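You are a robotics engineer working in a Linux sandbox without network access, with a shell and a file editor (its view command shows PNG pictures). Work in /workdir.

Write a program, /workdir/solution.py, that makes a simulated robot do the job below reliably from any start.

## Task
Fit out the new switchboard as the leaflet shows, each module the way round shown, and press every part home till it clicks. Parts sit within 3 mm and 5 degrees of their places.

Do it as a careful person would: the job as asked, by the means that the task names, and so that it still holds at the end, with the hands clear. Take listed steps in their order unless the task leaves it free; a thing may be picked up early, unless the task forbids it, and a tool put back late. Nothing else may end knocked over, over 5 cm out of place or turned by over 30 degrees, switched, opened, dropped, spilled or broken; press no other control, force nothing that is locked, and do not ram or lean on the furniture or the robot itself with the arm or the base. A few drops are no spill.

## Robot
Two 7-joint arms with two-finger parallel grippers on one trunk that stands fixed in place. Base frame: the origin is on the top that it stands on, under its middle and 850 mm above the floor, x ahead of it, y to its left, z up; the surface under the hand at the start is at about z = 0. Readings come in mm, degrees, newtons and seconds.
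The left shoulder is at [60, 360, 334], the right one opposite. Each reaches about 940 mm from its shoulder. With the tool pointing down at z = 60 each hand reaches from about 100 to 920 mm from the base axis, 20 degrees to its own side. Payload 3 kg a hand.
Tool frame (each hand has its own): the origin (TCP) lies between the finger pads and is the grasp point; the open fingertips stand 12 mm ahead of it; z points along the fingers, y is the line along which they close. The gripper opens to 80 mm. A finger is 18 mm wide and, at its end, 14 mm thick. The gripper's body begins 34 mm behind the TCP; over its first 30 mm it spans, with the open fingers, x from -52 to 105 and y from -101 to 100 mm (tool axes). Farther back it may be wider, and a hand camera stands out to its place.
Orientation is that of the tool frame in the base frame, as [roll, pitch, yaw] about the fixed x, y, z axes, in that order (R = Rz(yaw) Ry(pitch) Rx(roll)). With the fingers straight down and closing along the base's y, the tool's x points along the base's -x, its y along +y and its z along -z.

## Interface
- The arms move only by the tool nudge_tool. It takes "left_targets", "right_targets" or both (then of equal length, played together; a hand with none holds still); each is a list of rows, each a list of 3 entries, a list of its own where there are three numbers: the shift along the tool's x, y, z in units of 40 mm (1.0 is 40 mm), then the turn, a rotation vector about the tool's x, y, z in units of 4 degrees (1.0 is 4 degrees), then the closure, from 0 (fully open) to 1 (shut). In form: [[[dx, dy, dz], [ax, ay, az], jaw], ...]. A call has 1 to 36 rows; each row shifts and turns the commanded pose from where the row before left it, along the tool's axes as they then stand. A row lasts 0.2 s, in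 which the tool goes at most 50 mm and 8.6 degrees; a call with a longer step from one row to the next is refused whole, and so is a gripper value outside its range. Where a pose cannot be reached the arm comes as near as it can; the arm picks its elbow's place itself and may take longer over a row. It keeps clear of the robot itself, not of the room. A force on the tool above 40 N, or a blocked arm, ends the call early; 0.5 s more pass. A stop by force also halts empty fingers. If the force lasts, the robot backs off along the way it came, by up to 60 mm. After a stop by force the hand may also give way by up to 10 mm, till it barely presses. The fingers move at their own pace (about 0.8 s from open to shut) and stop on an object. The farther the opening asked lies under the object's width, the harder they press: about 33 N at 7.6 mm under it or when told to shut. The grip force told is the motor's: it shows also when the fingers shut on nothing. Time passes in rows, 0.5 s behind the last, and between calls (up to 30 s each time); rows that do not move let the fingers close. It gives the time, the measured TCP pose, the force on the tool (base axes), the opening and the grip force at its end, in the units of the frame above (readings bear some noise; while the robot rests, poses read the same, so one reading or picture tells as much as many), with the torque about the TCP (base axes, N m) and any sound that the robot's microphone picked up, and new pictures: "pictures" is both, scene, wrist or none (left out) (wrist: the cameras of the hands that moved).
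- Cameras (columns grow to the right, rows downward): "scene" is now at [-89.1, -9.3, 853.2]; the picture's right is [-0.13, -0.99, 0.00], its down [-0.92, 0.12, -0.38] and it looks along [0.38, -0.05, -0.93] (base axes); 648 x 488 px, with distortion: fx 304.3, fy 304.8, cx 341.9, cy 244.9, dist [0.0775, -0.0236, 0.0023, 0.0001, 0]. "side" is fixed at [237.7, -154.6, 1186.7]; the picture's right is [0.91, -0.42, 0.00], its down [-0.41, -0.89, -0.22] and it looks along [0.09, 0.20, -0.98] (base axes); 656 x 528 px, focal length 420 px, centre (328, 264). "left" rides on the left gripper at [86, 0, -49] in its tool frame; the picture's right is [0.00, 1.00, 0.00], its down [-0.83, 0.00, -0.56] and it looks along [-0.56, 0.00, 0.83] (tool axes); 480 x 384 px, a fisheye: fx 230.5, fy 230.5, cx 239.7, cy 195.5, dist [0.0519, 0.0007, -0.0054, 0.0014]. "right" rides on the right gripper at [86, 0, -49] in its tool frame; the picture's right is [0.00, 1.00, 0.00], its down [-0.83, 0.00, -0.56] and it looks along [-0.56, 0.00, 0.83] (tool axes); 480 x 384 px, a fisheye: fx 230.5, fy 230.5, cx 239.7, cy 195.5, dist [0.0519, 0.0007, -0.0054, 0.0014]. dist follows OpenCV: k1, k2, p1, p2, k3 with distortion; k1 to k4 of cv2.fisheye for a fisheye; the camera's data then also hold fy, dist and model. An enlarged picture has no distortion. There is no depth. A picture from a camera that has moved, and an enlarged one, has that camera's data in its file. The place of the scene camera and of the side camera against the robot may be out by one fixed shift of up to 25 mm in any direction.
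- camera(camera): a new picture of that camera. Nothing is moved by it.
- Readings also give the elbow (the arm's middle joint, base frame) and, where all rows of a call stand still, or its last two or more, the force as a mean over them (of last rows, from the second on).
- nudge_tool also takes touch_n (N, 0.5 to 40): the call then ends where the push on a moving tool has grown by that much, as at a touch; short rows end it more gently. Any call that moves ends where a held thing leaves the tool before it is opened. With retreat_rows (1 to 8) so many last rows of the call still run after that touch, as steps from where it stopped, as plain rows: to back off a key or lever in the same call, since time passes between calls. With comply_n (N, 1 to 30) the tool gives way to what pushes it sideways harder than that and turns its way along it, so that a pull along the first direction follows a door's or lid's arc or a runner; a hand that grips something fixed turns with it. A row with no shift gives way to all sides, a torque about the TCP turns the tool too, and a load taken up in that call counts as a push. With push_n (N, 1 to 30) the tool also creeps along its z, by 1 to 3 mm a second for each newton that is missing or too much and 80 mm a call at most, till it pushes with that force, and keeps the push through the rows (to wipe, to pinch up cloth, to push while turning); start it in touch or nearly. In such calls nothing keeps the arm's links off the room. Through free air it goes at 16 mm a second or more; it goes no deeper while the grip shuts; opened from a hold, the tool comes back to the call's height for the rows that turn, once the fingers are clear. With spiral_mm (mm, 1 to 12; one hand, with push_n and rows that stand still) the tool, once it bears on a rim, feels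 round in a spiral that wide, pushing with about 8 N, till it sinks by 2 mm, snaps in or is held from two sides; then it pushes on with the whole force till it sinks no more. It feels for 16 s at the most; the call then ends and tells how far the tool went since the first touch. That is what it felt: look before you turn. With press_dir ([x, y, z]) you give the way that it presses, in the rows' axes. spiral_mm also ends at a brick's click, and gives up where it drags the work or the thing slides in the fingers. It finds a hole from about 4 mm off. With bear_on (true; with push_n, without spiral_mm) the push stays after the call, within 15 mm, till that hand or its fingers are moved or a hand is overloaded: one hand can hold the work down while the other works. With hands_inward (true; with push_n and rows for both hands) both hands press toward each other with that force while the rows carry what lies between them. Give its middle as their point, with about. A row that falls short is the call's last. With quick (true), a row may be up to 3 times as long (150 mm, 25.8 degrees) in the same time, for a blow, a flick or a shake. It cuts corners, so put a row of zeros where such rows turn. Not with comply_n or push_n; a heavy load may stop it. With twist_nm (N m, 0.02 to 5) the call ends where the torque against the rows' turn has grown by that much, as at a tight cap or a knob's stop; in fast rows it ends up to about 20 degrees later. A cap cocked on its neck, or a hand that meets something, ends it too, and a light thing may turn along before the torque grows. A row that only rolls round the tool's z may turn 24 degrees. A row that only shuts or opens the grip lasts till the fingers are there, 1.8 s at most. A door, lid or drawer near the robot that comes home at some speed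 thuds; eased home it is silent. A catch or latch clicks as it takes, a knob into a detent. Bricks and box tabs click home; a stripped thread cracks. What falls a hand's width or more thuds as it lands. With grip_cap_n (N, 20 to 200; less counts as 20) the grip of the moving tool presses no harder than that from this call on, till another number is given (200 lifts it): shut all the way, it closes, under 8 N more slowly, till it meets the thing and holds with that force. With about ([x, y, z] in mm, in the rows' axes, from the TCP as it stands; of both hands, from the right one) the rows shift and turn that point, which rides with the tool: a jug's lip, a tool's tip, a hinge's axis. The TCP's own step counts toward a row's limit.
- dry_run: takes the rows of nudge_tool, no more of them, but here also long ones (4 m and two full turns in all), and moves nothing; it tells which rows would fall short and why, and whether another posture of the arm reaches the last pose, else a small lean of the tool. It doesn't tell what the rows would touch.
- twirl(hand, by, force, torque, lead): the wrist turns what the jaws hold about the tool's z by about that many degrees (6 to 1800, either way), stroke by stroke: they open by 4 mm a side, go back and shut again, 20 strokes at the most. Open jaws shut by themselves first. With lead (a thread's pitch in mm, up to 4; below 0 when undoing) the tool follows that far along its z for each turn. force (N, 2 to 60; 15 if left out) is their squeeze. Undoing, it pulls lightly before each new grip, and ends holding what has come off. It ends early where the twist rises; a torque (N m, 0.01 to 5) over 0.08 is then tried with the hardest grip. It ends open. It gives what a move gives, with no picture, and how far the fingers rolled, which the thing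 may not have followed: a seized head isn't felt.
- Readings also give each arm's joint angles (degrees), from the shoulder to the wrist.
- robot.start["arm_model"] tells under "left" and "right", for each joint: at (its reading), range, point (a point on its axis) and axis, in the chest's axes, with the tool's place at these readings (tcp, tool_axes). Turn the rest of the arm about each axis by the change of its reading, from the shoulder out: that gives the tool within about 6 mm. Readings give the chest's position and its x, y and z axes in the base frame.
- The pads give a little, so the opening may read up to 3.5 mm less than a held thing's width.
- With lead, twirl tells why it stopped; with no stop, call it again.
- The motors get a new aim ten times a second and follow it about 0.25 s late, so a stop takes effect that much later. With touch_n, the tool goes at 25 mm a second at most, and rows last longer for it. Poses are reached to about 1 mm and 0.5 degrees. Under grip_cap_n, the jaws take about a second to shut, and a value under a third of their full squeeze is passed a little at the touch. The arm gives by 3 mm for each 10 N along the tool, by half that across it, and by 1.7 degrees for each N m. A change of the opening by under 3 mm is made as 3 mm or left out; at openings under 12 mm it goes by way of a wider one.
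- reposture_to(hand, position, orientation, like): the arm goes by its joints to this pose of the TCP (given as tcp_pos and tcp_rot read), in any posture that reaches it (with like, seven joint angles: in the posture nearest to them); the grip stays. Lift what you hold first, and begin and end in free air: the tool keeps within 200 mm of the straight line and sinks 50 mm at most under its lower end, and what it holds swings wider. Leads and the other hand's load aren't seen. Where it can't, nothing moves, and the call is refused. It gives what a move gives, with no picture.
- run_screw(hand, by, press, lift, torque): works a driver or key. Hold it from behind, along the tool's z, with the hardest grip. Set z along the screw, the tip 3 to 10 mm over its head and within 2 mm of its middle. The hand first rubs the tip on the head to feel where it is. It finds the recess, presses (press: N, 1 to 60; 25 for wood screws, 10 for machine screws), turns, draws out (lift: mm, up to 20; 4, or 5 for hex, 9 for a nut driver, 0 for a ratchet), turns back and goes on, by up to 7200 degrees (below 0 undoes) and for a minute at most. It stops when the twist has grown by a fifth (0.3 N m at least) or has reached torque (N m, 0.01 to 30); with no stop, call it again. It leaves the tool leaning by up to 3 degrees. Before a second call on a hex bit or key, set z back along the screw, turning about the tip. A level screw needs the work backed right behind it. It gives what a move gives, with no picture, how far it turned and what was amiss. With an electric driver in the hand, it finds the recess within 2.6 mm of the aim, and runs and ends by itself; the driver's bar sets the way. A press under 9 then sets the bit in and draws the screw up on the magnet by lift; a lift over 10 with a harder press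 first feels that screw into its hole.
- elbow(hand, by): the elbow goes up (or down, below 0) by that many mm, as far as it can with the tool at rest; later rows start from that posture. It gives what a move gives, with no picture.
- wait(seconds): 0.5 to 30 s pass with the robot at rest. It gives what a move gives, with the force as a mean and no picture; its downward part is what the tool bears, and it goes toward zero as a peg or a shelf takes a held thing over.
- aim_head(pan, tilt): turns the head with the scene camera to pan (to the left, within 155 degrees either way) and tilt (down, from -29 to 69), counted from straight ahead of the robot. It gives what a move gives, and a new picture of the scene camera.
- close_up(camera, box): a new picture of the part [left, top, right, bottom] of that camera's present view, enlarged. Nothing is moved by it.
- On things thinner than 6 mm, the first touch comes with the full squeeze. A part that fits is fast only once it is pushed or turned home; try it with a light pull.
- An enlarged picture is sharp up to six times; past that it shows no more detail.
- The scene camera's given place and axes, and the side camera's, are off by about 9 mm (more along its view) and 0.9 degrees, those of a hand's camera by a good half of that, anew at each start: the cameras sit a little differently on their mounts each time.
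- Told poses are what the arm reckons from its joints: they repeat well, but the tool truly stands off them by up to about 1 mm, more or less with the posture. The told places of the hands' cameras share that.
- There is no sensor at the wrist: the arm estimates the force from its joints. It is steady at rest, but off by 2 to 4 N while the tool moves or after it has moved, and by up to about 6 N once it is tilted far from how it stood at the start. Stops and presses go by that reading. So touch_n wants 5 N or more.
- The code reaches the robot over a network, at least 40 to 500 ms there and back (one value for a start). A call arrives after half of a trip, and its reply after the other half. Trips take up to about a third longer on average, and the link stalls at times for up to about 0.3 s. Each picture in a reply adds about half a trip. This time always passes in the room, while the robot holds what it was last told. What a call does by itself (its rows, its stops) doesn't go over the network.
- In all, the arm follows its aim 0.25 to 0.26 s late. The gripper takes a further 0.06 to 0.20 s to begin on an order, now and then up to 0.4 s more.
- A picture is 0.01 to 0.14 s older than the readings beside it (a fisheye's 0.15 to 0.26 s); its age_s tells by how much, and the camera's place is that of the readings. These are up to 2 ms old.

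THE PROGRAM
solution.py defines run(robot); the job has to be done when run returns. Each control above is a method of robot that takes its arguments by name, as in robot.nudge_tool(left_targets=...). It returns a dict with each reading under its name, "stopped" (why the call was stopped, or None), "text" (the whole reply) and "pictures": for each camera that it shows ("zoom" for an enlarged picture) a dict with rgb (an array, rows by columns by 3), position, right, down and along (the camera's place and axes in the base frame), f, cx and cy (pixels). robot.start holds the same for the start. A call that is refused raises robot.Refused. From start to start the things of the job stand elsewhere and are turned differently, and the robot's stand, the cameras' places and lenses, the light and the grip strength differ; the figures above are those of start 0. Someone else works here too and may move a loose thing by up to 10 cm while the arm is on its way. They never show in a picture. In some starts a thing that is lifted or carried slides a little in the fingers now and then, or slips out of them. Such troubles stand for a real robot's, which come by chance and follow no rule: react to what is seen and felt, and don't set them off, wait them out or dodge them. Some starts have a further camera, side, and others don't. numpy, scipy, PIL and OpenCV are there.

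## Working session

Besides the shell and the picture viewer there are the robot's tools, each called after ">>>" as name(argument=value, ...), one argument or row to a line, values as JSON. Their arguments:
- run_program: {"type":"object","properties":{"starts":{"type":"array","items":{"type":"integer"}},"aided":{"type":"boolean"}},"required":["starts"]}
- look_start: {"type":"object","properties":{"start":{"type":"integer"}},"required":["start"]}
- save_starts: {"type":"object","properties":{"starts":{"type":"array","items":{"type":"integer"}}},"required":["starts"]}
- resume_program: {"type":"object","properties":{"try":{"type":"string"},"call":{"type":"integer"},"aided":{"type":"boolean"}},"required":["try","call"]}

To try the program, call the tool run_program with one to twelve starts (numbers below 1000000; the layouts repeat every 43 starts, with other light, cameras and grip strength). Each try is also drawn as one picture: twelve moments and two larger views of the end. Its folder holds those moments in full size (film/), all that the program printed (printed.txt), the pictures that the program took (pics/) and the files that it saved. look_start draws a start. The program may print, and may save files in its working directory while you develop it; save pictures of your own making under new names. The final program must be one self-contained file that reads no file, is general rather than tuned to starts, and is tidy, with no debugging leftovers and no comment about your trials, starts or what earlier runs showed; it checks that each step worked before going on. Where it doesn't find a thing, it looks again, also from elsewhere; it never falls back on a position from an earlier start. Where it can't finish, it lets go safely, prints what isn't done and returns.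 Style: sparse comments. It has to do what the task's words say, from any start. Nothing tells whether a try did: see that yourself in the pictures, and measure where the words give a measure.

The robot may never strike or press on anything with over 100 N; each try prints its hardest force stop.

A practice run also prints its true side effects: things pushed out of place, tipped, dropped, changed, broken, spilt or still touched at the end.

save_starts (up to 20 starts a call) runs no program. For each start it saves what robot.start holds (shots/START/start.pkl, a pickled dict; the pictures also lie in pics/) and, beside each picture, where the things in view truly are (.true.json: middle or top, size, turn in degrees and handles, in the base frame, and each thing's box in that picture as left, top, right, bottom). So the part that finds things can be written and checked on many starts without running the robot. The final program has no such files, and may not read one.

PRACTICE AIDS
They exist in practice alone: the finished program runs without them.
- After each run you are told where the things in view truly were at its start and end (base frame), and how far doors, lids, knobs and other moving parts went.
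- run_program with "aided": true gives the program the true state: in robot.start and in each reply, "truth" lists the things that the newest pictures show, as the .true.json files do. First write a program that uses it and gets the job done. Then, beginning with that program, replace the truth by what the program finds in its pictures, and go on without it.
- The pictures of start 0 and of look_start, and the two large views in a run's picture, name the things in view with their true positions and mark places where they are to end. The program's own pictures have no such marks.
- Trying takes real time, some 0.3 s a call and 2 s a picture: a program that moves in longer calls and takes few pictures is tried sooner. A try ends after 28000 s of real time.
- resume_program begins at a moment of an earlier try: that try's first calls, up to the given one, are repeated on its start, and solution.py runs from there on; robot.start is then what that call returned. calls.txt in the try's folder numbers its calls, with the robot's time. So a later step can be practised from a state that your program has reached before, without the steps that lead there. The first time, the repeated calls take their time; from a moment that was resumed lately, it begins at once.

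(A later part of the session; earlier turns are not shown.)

```bash
cd /workdir && cat src/a_head.py src/b_shapes.py src/c_vision.py
```

```text
"""Fit out the modular switchboard: modules, cover plate, fan knob, safety caps.

Lengths are in mm, angles in degrees, poses are 4 x 4 matrices in the base frame.
"""
from dataclasses import dataclass

import cv2
import numpy as np
from scipy.optimize import least_squares
from scipy.spatial.distance import cdist
from scipy.spatial.transform import Rotation


# ---------------------------------------------------------------- poses

def turn(axes, angles):
    return Rotation.from_euler(axes, angles, degrees=True).as_matrix()


def pose(position=(0, 0, 0), rotation=np.eye(3)):
    matrix = np.eye(4)
    matrix[:3, :3], matrix[:3, 3] = rotation, position
    return matrix


def flat(x, y, z, yaw=0.0):
    return pose((x, y, z), turn('z', yaw))


def pointing_down(position, yaw, lean=0.0):
    """A tool pose with the camera's side toward yaw; lean tips the camera's view outward."""
    return pose(position, turn('ZXY', [yaw, 180, lean]))


def shifted(matrix, by):
    return pose(matrix[:3, 3] + by, matrix[:3, :3])


def twisted(matrix, twist):
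    """The pose shifted and turned along its own axes."""
    return matrix @ pose(twist[:3], Rotation.from_rotvec(twist[3:], degrees=True).as_matrix())


def twist_between(first, second):
    step = np.linalg.inv(first) @ second
    return np.r_[step[:3, 3], Rotation.from_matrix(step[:3, :3]).as_rotvec(degrees=True)]


def apply(matrix, points):
    return np.asarray(points, float) @ matrix[:3, :3].T + matrix[:3, 3]


def yaw_of(matrix):
    return np.degrees(np.arctan2(matrix[1, 0], matrix[0, 0]))


def wrap(angle, period=360):
    return (angle + period / 2) % period - period / 2


def norm(vectors):
    return np.linalg.norm(vectors, axis=-1)


def apart(first, second):
    return norm(first[:2, 3] - second[:2, 3])


# ---------------------------------------------------------------- the parts, each in its own frame

def path(*corners, piece=5):
    """A polyline cut into short pieces."""
    pieces = []
    for start, end in zip(corners, corners[1:]):
        points = np.linspace(start, end, int(np.ceil(norm(np.subtract(end, start)) / piece)) + 1)
        pieces += zip(points, points[1:])
    return pieces


def rectangle(width, length, z, x=0, y=0, piece=5):
    corners = [(x + a * width / 2, y + b * length / 2, z) for a, b in ((1, 1), (-1, 1), (-1, -1), (1, -1), (1, 1))]
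    return path(*corners, piece=piece)


def circle(diameter, z, x=0, y=0):
    angles = np.linspace(0, 2 * np.pi, max(8, int(diameter * 0.8)), endpoint=False)
    out = np.c_[np.cos(angles), np.sin(angles), 0 * angles] * diameter / 2
    along = np.c_[-out[:, 1], out[:, 0], 0 * angles] * angles[1] * 0.4
    return list(zip(out + (x, y, z) - along, out + (x, y, z) + along))


def uprights(width, length, low, high):
    return [piece for a in (-1, 1) for b in (-1, 1)
            for piece in path((a * width / 2, b * length / 2, low), (a * width / 2, b * length / 2, high))]


def block(width, length, low, high, x=0, y=0):
    return (x - width / 2, y - length / 2, low), (x + width / 2, y + length / 2, high)


def drum(diameter, low, high):
    return [block(diameter * np.cos(a), diameter * np.sin(a), low, high) for a in np.radians([15, 35, 55, 75])]


class Shape:
    """Edges to be seen, solid blocks and spots of known colour; the origin is under the middle of the foot."""

    def __init__(self, edges, blocks, spots, lookalikes=(0,)):
        self.edges = np.array(edges, float)
        self.blocks = np.array(blocks, float)
        self.solids = self.blocks + [[0.15], [-0.15]]
        self.spots = np.array([place for place, _ in spots], float)
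        self.colours = np.array([colour for _, colour in spots], float)
        self.lookalikes = lookalikes
        self.radius = norm(self.edges).max()
        self.top = self.blocks[:, 1, 2].max()


WHITE, GREY, BLACK, HOLE = (210, 208, 206), (178, 183, 196), (70, 71, 76), (52, 51, 51)
BLUE, RED, GREEN, ORANGE = (96, 138, 195), (198, 58, 45), (90, 166, 82), (222, 133, 58)
SLATE, YELLOW, CREAM = (93, 92, 96), (205, 175, 63), (180, 168, 145)
FACE, QUARTERS = 33, (0, 90, 180, 270)


def module(width, colour, edges=(), blocks=(), spots=(), lookalikes=QUARTERS):
    body = width - 2.4, 39.8
    edges = [*rectangle(width, 44, FACE), *rectangle(width, 44, 24), *uprights(width, 44, 24, FACE),
             *rectangle(*body, 3), *uprights(*body, 3, 23), *edges]
    rim = [((x * (width / 2 - 4), y * 19.7, FACE), colour) for x in (-1, 1) for y in (-1, 1)]
    return Shape(edges, [block(width, 44, 24, FACE), block(*body, 1.5, 24), *blocks], [*rim, *spots], lookalikes)


def rocker(colour):
    def sloped(points):
        return np.add(points, np.array(points)[..., 1:2] * [0, 0, 0.077] + [0, 0, 35.55])

    edges = [*sloped(rectangle(16.8, 35.3, 0) + rectangle(11, 5.5, 0.2, y=-12.7)), *rectangle(16.8, 35.3, FACE)]
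    spots = [*((sloped((x, y, 0.2)), colour) for x in (-3, 3) for y in (0, 12.7)),
             *((sloped((x, -12.7, 0.2)), WHITE) for x in (-2, 2))]
    return module(21.7, WHITE, edges, [block(16.8, 35.3, FACE, 34.2), block(16.8, 5, FACE, 36.5, y=15.1)], spots, (0, 180))


def holed(colour, holes, edges=(), blocks=()):
    """A wide module with round marks; what the marks' quarter turns would cover is plain."""
    centres = np.array([(x, y, FACE) for _, x, y in holes])
    plain = [point for angle in QUARTERS[1:] for point in centres @ turn('z', angle) if norm(centres - point).min() > 6.5]
    spots = [*((point, HOLE) for point, (size, _, _) in zip(centres, holes) if size > 2.5),
             *((point, colour) for point in plain)]
    rims = [piece for size, x, y in holes for piece in circle(size, FACE, x, y)]
    return module(44.2, colour, [*rims, *edges], blocks, spots)


def cap(colour):
    edges = [*circle(37.6, 13), *circle(37.6, 10.2), *rectangle(13.8, 23.8, 26.2), *rectangle(13.8, 23.8, 13),
             *uprights(13.8, 23.8, 13, 26)]
    spots = [*(((0, y, 26.2), colour) for y in (-7, 0, 7)), *(((x, 0, 13), colour) for x in (-14, 14))]
    return Shape(edges, [*drum(37.6, 10.2, 13), block(13.8, 23.8, 13, 26.2)], spots)


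def case():
    edges = rectangle(222, 152, 36, piece=10) + path((-10.4, 56.8, 36), (10.4, 56.8, 36), (0, 71.2, 36), (-10.4, 56.8, 36))
    for y, walls in ((32, (-67.5, -45, -22.5, 0, 22.5, 67.5)), (-32, (-67.5, -22.5, 0, 22.5, 67.5))):
        for left, right in zip(walls, walls[1:]):
            edges += rectangle(right - left - 2.2, 41, 36, (left + right) / 2, y, piece=7)
    spots = [*(((x, 61, 36), YELLOW) for x in (-2, 0, 2)),
             *(((x, y, 36), SLATE) for x, y in ((0, -61), (-30, 61), (30, 61), (0, 0)))]
    return Shape(edges, [block(222, 152, 0, 36)], spots, (0, 180))


def cover():
    edges = [piece for z in (0, 8) for piece in rectangle(221.6, 151.5, z, piece=10)
             + rectangle(136, 46, z, y=32, piece=8) + rectangle(136, 46, z, y=-32, piece=8)]
    blocks = [block(221.6, 18, 0, 8), *(block(221.6, 20.75, 0, 8, y=side * 65.4) for side in (1, -1)),
              *(block(42.8, 151.5, 0, 8, x=side * 89.4) for side in (1, -1))]
    return Shape(edges, blocks, [((x, y, 8), CREAM) for x in (-85, -40, 40, 85) for y in (-65, 0, 65)])


SHAPES = {
    'case': case(),
    'cover plate': cover(),
    'black rocker': rocker(BLACK),
    'blue bell push': rocker(BLUE),
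    'red lamp rocker': rocker(RED),
    'blank module': module(21.7, WHITE, spots=[((0, y, FACE), WHITE) for y in (-12, -6, 0, 6, 12)], lookalikes=(0,)),
    'fan regulator': holed(WHITE, [(1.5 + 0.68 * i, *turn('z', -60 * i)[:2, 1] * 17.3) for i in range(5)],
                           circle(4, 42.4), drum(6, FACE, 42.3)),
    'white outlet': holed(WHITE, [(5.9, 0, 11.3), (5.9, -9.5, -10.7), (5.9, 9.5, -10.7), (4.2, -8.4, -0.9), (4.2, 8.4, -0.9)]),
    'grey outlet': holed(GREY, [(8.3, 0, 14.4), (8.3, -12.7, -11.1), (8.3, 12.7, -11.1)]),
    'knob': Shape(circle(24.6, 16) + circle(25.3, 0), drum(24.6, 0, 16),
                  [((x, y, 16), BLACK) for x in (-5, 5) for y in (-5, 5)]),
    'green cap': cap(GREEN),
    'orange cap': cap(ORANGE),
}

TRAY_FLOOR = 4
RESTING_HEIGHT = {'case': 0, 'cover plate': 16}
SMALL_PARTS = [kind for kind in SHAPES if kind not in RESTING_HEIGHT]


def assembly(parts):
    """The case with the parts that sit in it, as one shape."""
    parts = [('case', np.eye(4)), *parts]
    return Shape(np.vstack([apply(place, SHAPES[kind].edges) for kind, place in parts]),
                 np.vstack([apply(place, SHAPES[kind].blocks) for kind, place in parts]), [])


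# ---------------------------------------------------------------- vision

FAIR = 0.33


class View:
    """An enlarged (pinhole) picture of a hand camera, with what is known to block its sight."""

    def __init__(self, picture, mount, blockers):
        axes = np.array([picture['right'], picture['down'], picture['along']]).T
        self.told = pose(picture['position'], Rotation.from_matrix(axes).as_matrix())
        self.camera = twisted(self.told, mount)
        self.focal, self.middle = picture['f'], np.array([picture['cx'], picture['cy']])
        self.image = cv2.GaussianBlur(np.asarray(picture['rgb'], np.float32), (0, 0), 0.8)
        self.size = np.array(self.image.shape[1::-1])
        self.blockers, self.maps = blockers, {}

    def project(self, points, camera=None):
        local = apply(np.linalg.inv(self.camera if camera is None else camera), points)
        return local[..., :2] / np.maximum(local[..., 2:], 1) * self.focal + self.middle

    def on_level(self, pixels, z):
        rays = np.c_[(pixels - self.middle) / self.focal, np.ones(len(pixels))] @ self.camera[:3, :3].T
        return self.camera[:3, 3] + rays * (z - self.camera[2, 3]) / np.minimum(rays[:, 2:], -0.2)

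    def sample(self, pixels):
        return cv2.remap(self.image, pixels.astype(np.float32), None, cv2.INTER_LINEAR,
                         borderMode=cv2.BORDER_REPLICATE)

    def shows(self, points, blockers=()):
        pixels = self.project(points)
        shown = ((pixels > 3) & (pixels < self.size - 4)).all(-1)
        for place, boxes in [*self.blockers, *blockers]:
            back = np.linalg.inv(place)
            start = apply(back, points)[:, None]
            way = apply(back, self.camera[:3, 3]) - start + 1e-9
            low, high = (boxes[:, 0] - start) / way, (boxes[:, 1] - start) / way
            enters, leaves = np.minimum(low, high).max(-1), np.maximum(low, high).min(-1)
            shown &= ~(np.maximum(enters, 0) < np.minimum(leaves, 1)).any(1)
        return shown

    def edge_maps(self, z, corner, size, cell):
        """Seen from straight above at a level: how clearly an edge runs in each of eight directions."""
        key = z, *corner, *size, cell
        if key not in self.maps:
            fine = int(np.ceil(cell / 0.9))
            x, y = np.meshgrid(*(corner[i] + np.arange(size[i] * fine) * cell / fine for i in (0, 1)))
            pixels = self.project(np.dstack([x, y, np.full_like(x, z)]))
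            above = cv2.GaussianBlur(self.sample(pixels), (0, 0), 0.8)
            inside = ((pixels > 2) & (pixels < self.size - 3)).all(-1)
            dx, dy = (cv2.Sobel(above, cv2.CV_32F, *order) / 4 for order in ((1, 0), (0, 1)))
            floor = 4 + 0.06 * above.mean(-1)
            maps = []
            for angle in np.arange(8) * np.pi / 8:
                across, along = (norm(dx * np.float32(np.cos(a)) + dy * np.float32(np.sin(a)))
                                 for a in (angle + np.pi / 2, angle))
                clear = np.maximum(across - 2 * along, 0)
                clear = np.where(inside, clear / (clear + floor), np.float32(0.2))
                maps.append(cv2.dilate(clear, np.ones((fine + 1 | 1,) * 2))[::fine, ::fine].copy())
            self.maps[key] = maps
        return self.maps[key]


class Contour:
    """The picture's edges that run beside each visible piece of a shape's outline."""

    def __init__(self, view, shape, place, reach, blockers=()):
        blockers = [(place, shape.solids), *blockers]
        ends = apply(place, shape.edges)
        pixels = view.project(ends)
        along = pixels[:, 1] - pixels[:, 0]
        self.shown = (view.shows(ends[:, 0], blockers) & view.shows(ends[:, 1], blockers)
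                      & (norm(along) > 1.5))
        self.view, self.count = view, int(self.shown.sum())
        if not self.count:
            return
        pixels, along = pixels[self.shown], along[self.shown]
        self.points = shape.edges[self.shown].mean(1)
        self.normals = along[:, ::-1] * [1, -1] / norm(along)[:, None]
        self.pixels = view.project(apply(place, self.points))
        self.scale = view.focal / apply(np.linalg.inv(view.camera) @ place, self.points)[:, 2]
        span = int(reach * self.scale.max()) + 4
        steps = np.arange(-span, span + 1)
        line = self.pixels[:, None] + steps[:, None] * self.normals[:, None]
        profile = np.mean([view.sample(line + t * along[:, None]) for t in np.linspace(-0.4, 0.4, 7)], 0)
        slope = norm(profile[:, 2:] - profile[:, :-2])
        before, here, after = slope[:, :-2], slope[:, 1:-1], slope[:, 2:]
        peak = (here >= before) & (here > after)
        floor = 2.5 + 0.04 * profile[:, 2:-2].mean(-1)
        self.offsets = steps[2:-2] + peak * 0.5 * (before - after) / np.minimum(before - 2 * here + after, -1e-6)
        self.weights = peak * here ** 2 / (here ** 2 + floor ** 2)

    def moves(self, place, camera=None):
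        """How far, in pixels, each piece lies from where the picture was read."""
        return ((self.view.project(apply(place, self.points), camera) - self.pixels) * self.normals).sum(-1)

    def nearest(self, moves, width):
        """Offset and weight of the edge that suits each piece best."""
        spread = np.maximum(width * self.scale, 0.7)[:, None]
        weights = self.weights * np.exp(-0.5 * ((self.offsets - moves[:, None]) / spread) ** 2)
        best = np.arange(self.count), weights.argmax(1)
        return self.offsets[best], weights[best]

    def slopes(self, place):
        return np.array([self.moves(twisted(place, 0.01 * axis)) for axis in np.eye(6)]).T / 0.01

    def best_twist(self, place, spans, step):
        """Tries a grid of twists within the spans."""
        slopes = self.slopes(place)
        effect = np.percentile(np.abs(slopes) / self.scale[:, None], 90, axis=0)
        counts = np.floor(np.asarray(spans) * effect / step + 0.5).astype(int)
        twists = np.stack(np.meshgrid(*[np.linspace(-s, s, 2 * n + 1) if n else [0]
                                        for s, n in zip(spans, counts)]), -1).reshape(-1, 6)
        width = self.offsets.shape[1]
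        spread = np.maximum(0.7 * step * self.scale, 1)[:, None, None]
        lags = np.arange(width)[:, None] - np.arange(width)
        table = (self.weights[:, None] * np.exp(-0.5 * (lags / spread) ** 2)).max(-1)
        index = np.clip(np.rint(twists @ slopes.T).astype(int) + width // 2, 0, width - 1)
        scores = table[np.arange(self.count), index].mean(1)
        scores -= 0.01 * norm(twists / np.maximum(spans, 1e-6))
        return twists[scores.argmax()]


def fit(view, shape, place, spans, slack, blockers=()):
    """Lays a shape's edges on the picture's: searched within spans, then settled with slack to each axis.

    Gives the pose and, for each visible piece of edge, how well the picture bears it out (0 to 1).
    """
    reach = max(spans[:3]) * 1.3 + np.radians(max(spans[3:])) * shape.radius + 1
    contour = Contour(view, shape, place, reach, blockers)
    if contour.count < 8:
        return place, np.zeros(1)
    step = max(0.5, max(spans[:3]) / 8, 1 / contour.scale.mean())
    place = twisted(place, contour.best_twist(place, spans, step))
    stiffness = 1 / np.maximum(slack, 1e-4) ** 2
    total = np.zeros(6)
    for width in (step, 0.5, 0.3):
        contour = Contour(view, shape, place, 3 * width, blockers)
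        if contour.count < 8:
            return place, np.zeros(1)
        slopes, twist = contour.slopes(place), np.zeros(6)
        for _ in range(6):
            offsets, weights = contour.nearest(slopes @ twist, width)
            weighed = slopes.T * weights / np.maximum(0.5 * contour.scale, 1) ** 2
            twist = np.linalg.solve(weighed @ slopes + np.diag(stiffness), weighed @ offsets - stiffness * total)
        place, total = twisted(place, twist), total + twist
    return place, contour.nearest(contour.moves(place), 0.45)[1] ** 2


def colour_misfit(view, shape, place):
    spots = apply(place, shape.spots)
    shown = view.shows(spots, [(place, shape.solids)])
    if shown.sum() < len(spots) / 2:
        return 9.0
    seen, wanted = np.log(view.sample(view.project(spots[shown])[None])[0] + 15), np.log(shape.colours[shown] + 15)
    lighter = (seen - wanted).mean(1)
    tint = norm(seen - wanted - lighter[:, None]) / (0.15 + 0.35 * norm(wanted - wanted.mean(1, keepdims=True)))
    shade = (lighter - np.clip(np.median(lighter), -0.35, 0.25)) / 0.45
    misfit = np.minimum(tint ** 2 + np.minimum(shade ** 2, 4), 9)
    return max(misfit[(wanted == colour).all(1)].mean() for colour in wanted)


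def likely_places(view, shape, base, window, count):
    """The best matches of a shape's upper edges, at any yaw, in a window (x, y, half width) of the counter."""
    edges = apply(base, shape.edges)
    middles, ways = edges.mean(1), edges[:, 1] - edges[:, 0]
    low, high = np.sort(apply(base, shape.blocks), axis=1).transpose(1, 0, 2)
    covered = ((middles[:, None] > low - 0.3) & (middles[:, None] < high + [0.3, 0.3, -1.5]))[..., :2].all(-1)
    upper = (np.abs(ways[:, 2]) < 0.3 * norm(ways)) & ~(covered & (middles[:, 2:] < high[:, 2] - 1.5)).any(1)
    middles, ways = middles[upper], ways[upper]
    cell, rim = (1.5, 27) if shape.radius < 70 else (3, 47)
    size = int(2 * window[2] / cell)
    corner = np.subtract(window[:2], window[2] + rim * cell)
    maps = [view.edge_maps(2 * round(z / 2), corner, (size + 2 * rim,) * 2, cell) for z in middles[:, 2]]
    yaws = np.linspace(0, 360, 48 if shape.radius < 70 else 144, endpoint=False)
    scores = np.zeros((len(yaws), size, size), np.float32)
    for score, yaw in zip(scores, yaws):
        shifts = np.rint(middles @ turn('z', yaw).T / cell).astype(int) + rim
        directions = np.rint((np.degrees(np.arctan2(ways[:, 1], ways[:, 0])) + yaw) / 22.5).astype(int) % 8
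        for level, (x, y, _), direction in zip(maps, shifts, directions):
            score += level[direction][y:y + size, x:x + size]
    best, places = scores.max(0) / len(middles), []
    while len(places) < count and best.max() > 0.3:
        y, x = np.unravel_index(best.argmax(), best.shape)
        places.append(flat(*corner + (np.array([x, y]) + rim) * cell, 0, yaws[scores[:, y, x].argmax()]) @ base)
        cv2.circle(best, (int(x), int(y)), 8, 0, -1)
    return places


@dataclass(eq=False)
class Sighting:
    kind: str
    place: np.ndarray
    support: float
    evidence: float


def judge(view, kind, place, span):
    """Fits a standing part near a place, in the likeliest of its lookalike turns."""
    shape, sightings = SHAPES[kind], []
    swing = 0 if kind == 'knob' else np.degrees(span / shape.radius * 2)
    for angle in shape.lookalikes:
        fitted, borne = fit(view, shape, place @ flat(0, 0, 0, angle), [span, span, 0, 0, 0, swing], [9, 9, 0, 0, 0, swing])
        misfit = colour_misfit(view, shape, fitted)
        sightings.append(Sighting(kind, fitted, borne.mean() - 0.06 * misfit, (borne - 0.4).sum() - 4 * misfit))
    return max(sightings, key=lambda sighting: sighting.evidence)


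def recognise(view, kinds, window):
    """The parts of these kinds that stand in a window of the counter."""
    sightings, kept = [], []
    for kind in kinds:
        shape, base = SHAPES[kind], flat(0, 0, RESTING_HEIGHT.get(kind, TRAY_FLOOR))
        wide = shape.radius > 70
        sightings += [judge(view, kind, place, 4 if wide else 2.5)
                      for place in likely_places(view, shape, base, window, 2 if wide else 7)]
    for sighting in sorted(sightings, key=lambda sighting: -sighting.evidence):
        if sighting.support > FAIR and all(apart(sighting.place, other.place) > 20 for other in kept):
            kept.append(sighting)
    return kept
```

```bash
cd /workdir && cat src/d_motion.py dbg.py build.sh
```

```text
# ---------------------------------------------------------------- arms

LIMITS = np.array([[-164, 164], [-99, 99], [-164, 164], [6, 174], [-164, 164], [-33, 179], [-209, 119]])
UPPER_ARM, FOREARM, WRIST = np.array([82.5, 0, 316]), np.array([-82.5, 0, 384]), np.array([-88, 0, 207])
HAND_RIM = np.array([[x, y, -40] for x, y in ((105, 0), (-52, 0), (0, 101), (0, -101),
                                              (20, 98), (20, -98), (-20, 98), (-20, -98))])
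BASE_RADIUS = 101
FINGER_REACH = 12
CARRY_HEIGHT = 110


class Trouble(Exception):
    """A step did not work."""


def free_lean(z, height):
    """How far the tool may lean at z on a way that crosses at that height."""
    return np.interp(z, [72, height], [0, 32])


class Kinematics:
    def __init__(self, start, side):
        self.sign = 1 if side == 'right' else -1
        self.shoulder = np.add(start['chest position'], start['arm_model'][side]['point'][0])
        self.refused = []

    def forward(self, joints):
        """Tool positions and rotations for rows of joint angles."""
        q = np.atleast_2d(joints) * [self.sign, 1, self.sign, 1, self.sign, 1, self.sign]
        upper = turn('ZYZ', q[:, :3])
        fore = upper @ turn('y', q[:, 3:4])
        wrist = fore @ turn('ZY', q[:, 4:6])
        return self.shoulder + upper @ UPPER_ARM + fore @ FOREARM + wrist @ WRIST, wrist @ turn('z', q[:, 6:])

    def postures(self, tool):
        """All postures that reach a pose, over a grid of angles of the last joint."""
        q7 = np.arange(LIMITS[6, 0] + 1, LIMITS[6, 1], 2.0)
        wrist = tool[:3, :3] @ turn('z', -self.sign * q7[:, None])
        span = np.einsum('nji,nj->ni', wrist, tool[:3, 3] - wrist @ WRIST - self.shoulder)
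        upper, fore = norm(UPPER_ARM), norm(FOREARM)
        with np.errstate(invalid='ignore'):
            q4 = (np.arccos((norm(span) ** 2 - upper ** 2 - fore ** 2) / (2 * upper * fore))
                  + np.arcsin(UPPER_ARM[0] / upper) - np.arcsin(FOREARM[0] / fore))
            across = UPPER_ARM[0] * np.cos(q4) - UPPER_ARM[2] * np.sin(q4) + FOREARM[0]
            along = UPPER_ARM[0] * np.sin(q4) + UPPER_ARM[2] * np.cos(q4) + FOREARM[2]
            swivel = np.arcsin(-self.sign * span[:, 1] / across)
        found = [np.zeros((0, 7))]
        real = np.isfinite(swivel)
        if real.any():
            q7, wrist, span, q4, across, along, swivel = (
                values[real] for values in (q7, wrist, span, q4, across, along, swivel))
            for q5 in (swivel, np.copysign(np.pi, swivel) - swivel):
                q6 = np.arctan2(across * np.cos(q5), along) - np.arctan2(span[:, 0], span[:, 2])
                lower = np.c_[np.degrees(q4), np.degrees(q5), wrap(np.degrees(q6) - 90) + 90]
                arm = wrist @ turn('YZY', lower * [1, self.sign, 1]).transpose(0, 2, 1)
                angles = np.degrees([self.sign * np.arctan2(arm[:, 1, 2], arm[:, 0, 2]),
                                     np.arccos(np.clip(arm[:, 2, 2], -1, 1)),
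                                     self.sign * np.arctan2(arm[:, 2, 1], -arm[:, 2, 0])]).T
                found += [np.c_[angles, lower, q7], np.c_[wrap(angles * [1, -1, 1] + [180, 0, 180]), lower, q7]]
        found = np.vstack(found)
        found = found[((found > LIMITS[:, 0] + 1) & (found < LIMITS[:, 1] - 1)).all(1) & (np.abs(found[:, 1]) < 65)]
        return found[self.wrist_gap(found) > 2] if len(found) else found

    @staticmethod
    def features(joints):
        """Coordinates in which distance means motion, also with the upper arm upright."""
        q1, q2, q3 = joints[:, :3].T
        return np.c_[q1 + q3, 2 * q2 * np.cos(np.radians(q1)), 2 * q2 * np.sin(np.radians(q1)),
                     0.6 * q1, 0.6 * q3, joints[:, 3:]]

    @staticmethod
    def wrist_gap(joints):
        """The gap between the wrist's housings and the arm's own shoulder, all taken as balls."""
        upper = turn('ZYZ', joints[:, :3])
        fore = upper @ turn('YZ', joints[:, 3:5])
        centre = upper @ (UPPER_ARM + turn('y', joints[:, 3:4]) @ FOREARM)[..., None]
        wrist = centre + np.concatenate([fore @ np.array([[0, 84, 0], [0, 81, -63], [0, 0, 4]]).T,
                                         fore @ turn('y', joints[:, 5:6]) @ np.array([[-88, 0, -6], [-88, 0, 60]]).T], 2)
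        shoulder = turn('z', joints[:, :1]) @ np.array([[0, -86, 0], [0, 88, 0], [0, 0, 0], [0, 0, -80], [0, 0, -160]]).T
        gaps = np.linalg.norm(shoulder[..., None] - wrist[:, :, None], axis=1) - [123, 103, 122, 111, 113]
        return gaps.min((1, 2))

    def strain(self, joints):
        """Grows near joint limits, near the arm itself, with the elbow swung aside and near refused postures."""
        margin = np.minimum(joints - LIMITS[:, 0], LIMITS[:, 1] - joints)
        strain = 400 * (np.exp(-margin / [8, 8, 8, 5, 5, 5, 8])).sum(1)
        strain += 2000 * np.exp(-np.maximum(self.wrist_gap(joints), -30) / 5)
        strain += 0.1 * (joints[:, 1] * np.sin(np.radians(joints[:, 2]))) ** 2 + 0.01 * joints[:, 2] ** 2
        for refused in self.refused:
            strain += 30000 * np.exp(-(norm(self.features(joints) - self.features(refused[None])) / 12) ** 2)
        return strain

    def room(self, tool):
        """How far the hand stays off the two arms' bases."""
        rim = apply(tool, HAND_RIM)[:, :2]
        return min(norm(rim - self.shoulder[:2] * [1, side]).min() for side in (1, -1)) - BASE_RADIUS

    def ease(self, tool):
        """The least strain with which a pose is reached."""
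        postures = self.postures(tool)
        return self.strain(postures).min() if len(postures) and self.room(tool) >= 0 else np.inf

    def leaning(self, tool, angle):
        outward = (tool[:3, 3] - self.shoulder) * [1, 1, 0]
        about = Rotation.from_rotvec(angle * np.cross(outward / norm(outward), [0, 0, 1]), degrees=True)
        return pose(tool[:3, 3], about.as_matrix() @ tool[:3, :3])

    def follow(self, joints, tools, height):
        """The smoothest row of postures along a row of tool poses, and its cost.

        High up the tool may lean outward, which lets the wrist turn over.
        """
        layers, sources, cost = [np.array([joints])], [], np.zeros(1)
        allowed = min(0, self.room(tools[0]), self.room(tools[-1])) - 2
        for tool in tools:
            last = tool is tools[-1]
            leans = {lean: self.leaning(tool, lean) for lean in range(0, 1 if last else int(free_lean(tool[2, 3], height)) + 1, 8)}
            options = {lean: self.postures(leant) for lean, leant in leans.items() if self.room(leant) >= allowed}
            if not sum(map(len, options.values())):
                return np.inf, None
            layer = np.vstack(list(options.values()))
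            steps = cdist(self.features(layers[-1]), self.features(layer), 'sqeuclidean') + cost[:, None]
            sources.append(steps.argmin(0))
            cost = steps.min(0) + self.strain(layer) * (8 if last else 0.5)
            cost += np.concatenate([np.full(len(postures), 3 * lean) for lean, postures in options.items()])
            layers.append(layer)
        index, postures = cost.argmin(), []
        for layer, source in zip(layers[::-1], sources[::-1]):
            postures.insert(0, layer[index])
            index = source[index]
        return cost.min(), postures

    def strays(self, first, last, line, height):
        """How badly a plain joint move leaves a line of points or the upright, or grazes the arm; 1 is fair."""
        between = np.linspace(first, last, 9)[1:-1]
        places, rotations = self.forward(between)
        off = norm(places[:, None] - line).min(1) / np.interp(places[:, 2], [80, 110], [3, 9])
        lean = np.degrees(np.arccos(np.clip(-rotations[:, 2, 2], -1, 1))) - free_lean(places[:, 2], height)
        return max(off.max(), lean.max() / 4, 1 - self.wrist_gap(between).min() / 2)

    def thinned(self, joints, postures, line, height):
        """The fewest of these postures that still keep the tool on the line."""
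        chosen = [joints]
        while postures:
            near = [i for i, posture in enumerate(postures) if np.abs(posture - chosen[-1]).max() < 60]
            index = next((i for i in near[::-1] if self.strays(chosen[-1], postures[i], line, height) < 1), 0)
            if self.strays(chosen[-1], postures[index], line, height) > 2.5:
                return None
            chosen.append(postures[index])
            postures = postures[index + 1:]
        return chosen[1:]

    def climb(self, place, height):
        """Corners of the way up from a place; near its base the arm can only rise slantwise."""
        outward = (place - self.shoulder) * [1, 1, 0]
        radius = norm(outward)
        steep = max(min(height, 74 + 0.55 * (radius - 162)), place[2])
        out = outward / radius * max(height - steep, 0) / 0.55
        return [np.r_[place[:2], steep], np.r_[(place + out)[:2], max(height, steep)]]

    def leg(self, joints, tool, goal, height):
        """Postures that take the tool up, across and down to the goal, or None."""
        corners = np.array([tool[:3, 3], *self.climb(tool[:3, 3], height),
                            *self.climb(goal[:3, 3], height)[::-1], goal[:3, 3]])
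        lengths = norm(np.diff(corners, axis=0))
        marks = np.r_[0, np.cumsum(lengths + 1e-3)]
        line = np.array([np.interp(np.linspace(0, marks[-1], 400), marks, axis) for axis in corners.T]).T
        crossing = np.array([0, 0, 1, 0, 0])
        swing, plans = wrap(yaw_of(goal) - yaw_of(tool)), []
        for by in (swing, swing - np.copysign(360, swing)):
            counts = np.ceil(np.maximum(lengths / 15 - 0.01, crossing * max(abs(by) / 10, 10))).astype(int)
            tools = [pointing_down(start + (end - start) * t, yaw_of(tool) + by * (done + share * (t - 1)))
                     for start, end, count, share, done in zip(corners, corners[1:], counts, crossing, crossing.cumsum())
                     for t in np.linspace(0, 1, count + 1)[1:]]
            cost, postures = self.follow(joints, tools, height)
            postures = postures and self.thinned(joints, postures, line, height)
            if postures:
                plans.append((cost + 20 * abs(by), postures))
        return min(plans, key=lambda plan: plan[0])[1] if plans else None

    def plan(self, joints, tool, goal, height=CARRY_HEIGHT):
        """The direct way, else one over open ground, where the wrist can unwind."""
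        direct = self.leg(joints, tool, goal, height)
        if direct:
            return direct
        for yaw in sorted(range(0, 360, 60), key=lambda yaw: abs(wrap(yaw - yaw_of(tool)))):
            halt = pointing_down([305, -40 * self.sign, height + 15], yaw)
            first = self.leg(joints, tool, halt, height)
            second = first and self.leg(first[-1], halt, goal, height)
            if second:
                return first + second
        return None


class Arm:
    def __init__(self, robot, side):
        self.robot, self.side, self.reply = robot, side, robot.start
        self.kinematics = Kinematics(robot.start, side)
        self.aim, self.opening = self.tool, 80
        self.mount, self.calibrated = np.zeros(6), False
        self.held = None

    def reading(self, name):
        return np.array(self.reply[f'{self.side}_{name}'], float)

    @property
    def tool(self):
        return pose(self.reading('tcp_pos'), turn('xyz', self.reading('tcp_rot')))

    def nudge(self, goal=None, opening=None, pace=15, **options):
        """A straight move, pace mm a row; gives why it was stopped, if it was."""
        goal = self.aim if goal is None else goal
        self.opening = self.opening if opening is None else opening
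        twist = twist_between(self.aim, goal)
        count = int(min(36, max(1, np.ceil(norm(twist[:3]) / pace), np.ceil(norm(twist[3:]) / 5))))
        rows = [[Rotation.from_rotvec(-twist[3:] * i / count, degrees=True).apply(twist[:3] / count / 40).tolist(),
                 (twist[3:] / count / 4).tolist(), 1 - self.opening / 80] for i in range(count)]
        self.reply = self.robot.nudge_tool(**{f'{self.side}_targets': rows}, **options)
        stopped = self.reply['stopped'] or ('out of reach' if 'out of reach' in self.reply['text'] else None)
        self.aim = self.tool if stopped or 'push_n' in options else goal
        return stopped

    def travel(self, goal, height=CARRY_HEIGHT):
        """Moves up, across and down through free air, minding the arm's posture."""
        for _ in range(8):
            postures = self.kinematics.plan(self.reading('joint angles'), self.tool, goal, height)
            if postures is None:
                break
            try:
                for joints in postures:
                    (place,), (rotation,) = self.kinematics.forward(joints)
                    self.reply = self.robot.reposture_to(
                        hand=self.side, position=place.tolist(), like=joints.tolist(),
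                        orientation=Rotation.from_matrix(rotation).as_euler('xyz', degrees=True).tolist())
                    self.aim = pose(place, rotation)
                    if self.reply['stopped']:
                        self.aim = self.tool
                        if 'blocked' not in self.reply['stopped']:
                            raise Trouble(self.reply['stopped'])
                        print('BLOCKED', np.round(joints), np.round(place), self.reply['stopped'])
                        self.kinematics.refused.append(joints)
                        break
                else:
                    return
            except self.robot.Refused as e:
                print('REFUSED', np.round(joints), np.round(place), e)
                self.kinematics.refused.append(joints)
        raise Trouble(f'the {self.side} arm finds no way to {np.round(goal[:3, 3])}')

    def blocks(self):
        half = float(self.reading('width')) / 2
        return np.array([*(block(20, 15.5, -10, 13, y=side * (half + 7.4)) for side in (1, -1)),
                         *(block(24, 33, -40, -8, y=side * (half + 16)) for side in (1, -1)),
                         block(87, 202, -100, -33, x=-8.5)])

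    def look(self, points):
        """An enlarged picture of the hand's camera round these points."""
        lens = self.robot.start['pictures'][self.side]
        mount = twisted(self.lens_mount(), self.mount)
        local = apply(np.linalg.inv(self.tool @ mount), points)
        slant = np.arctan2(norm(local[:, :2]), local[:, 2])
        radius = lens['f'] * slant * (1 + lens['dist'][0] * slant ** 2)
        pixels = local[:, :2] * (radius / (norm(local[:, :2]) + 1e-9))[:, None] + [lens['cx'], lens['cy']]
        size = np.array(lens['rgb'].shape[1::-1])
        pixels = np.clip(pixels, 0, size)
        half = np.clip(np.ptp(pixels, axis=0).max() / 2, 45, 170)
        middle = np.clip((pixels.min(0) + pixels.max(0)) / 2, half, size - half)
        box = [int(value) for value in (*(middle - half), *(middle + half))]
        picture = self.robot.close_up(camera=self.side, box=box)['pictures']['zoom']
        return View(picture, self.mount, [(self.tool, self.blocks())])

    def lens_mount(self):
        start, lens = self.robot.start, self.robot.start['pictures'][self.side]
        tool = pose(start[f'{self.side}_tcp_pos'], turn('xyz', start[f'{self.side}_tcp_rot']))
        return np.linalg.inv(tool) @ pose(lens['position'], np.array([lens['right'], lens['down'], lens['along']]).T)


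import pickle, traceback, builtins
np.set_printoptions(precision=2,suppress=True,linewidth=200,legacy='1.25')
_View=View.__init__
_n=[0]
_log=open('log.txt','w')
def log(*a): builtins.print(*a,file=_log,flush=True)
def print(*a): log(*a)
def _init(self,picture,mount,blockers):
    _View(self,picture,mount,blockers);_n[0]+=1;self.n=_n[0]
    p=dict(picture);p.update(mount=mount.copy(),blockers=blockers);self.picture=p
    pickle.dump(p,open('v%03d.pkl'%self.n,'wb'));log('[v%03d]'%self.n)
    cv2.imwrite('v%03d.png'%self.n,np.asarray(p['rgb'])[:,:,::-1])
View.__init__=_init
def show(v,items):
    im=np.asarray(v.picture['rgb'])[:,:,::-1].copy()
    for shape,T in items:
        c=Contour(v,shape,T,1,[(T2,s2.solids) for s2,T2 in items if s2 is not shape])
        if not c.count: continue
        w=c.nearest(c.moves(T),.45)[1]**2
        for e,wi in zip(v.project(apply(T,shape.edges[c.shown])),w):
            m=e.mean(0);e=m+(e-m)*.5
            cv2.line(im,tuple((e[0]*16).astype(int)),tuple((e[1]*16).astype(int)),(0,255,0) if wi>.4 else (255,0,255),1,cv2.LINE_AA,4)
    cv2.imwrite('v%03d.png'%v.n,im)
_run=run
def run(robot):
    try: _run(robot)
    except Exception as e:
        log(traceback.format_exc());builtins.print('EXC',repr(e))
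#!/bin/bash
cd /workdir; cat src/a_head.py src/b_shapes.py src/c_vision.py src/d_motion.py "$@" > solution.py; python3 -m py_compile solution.py
```

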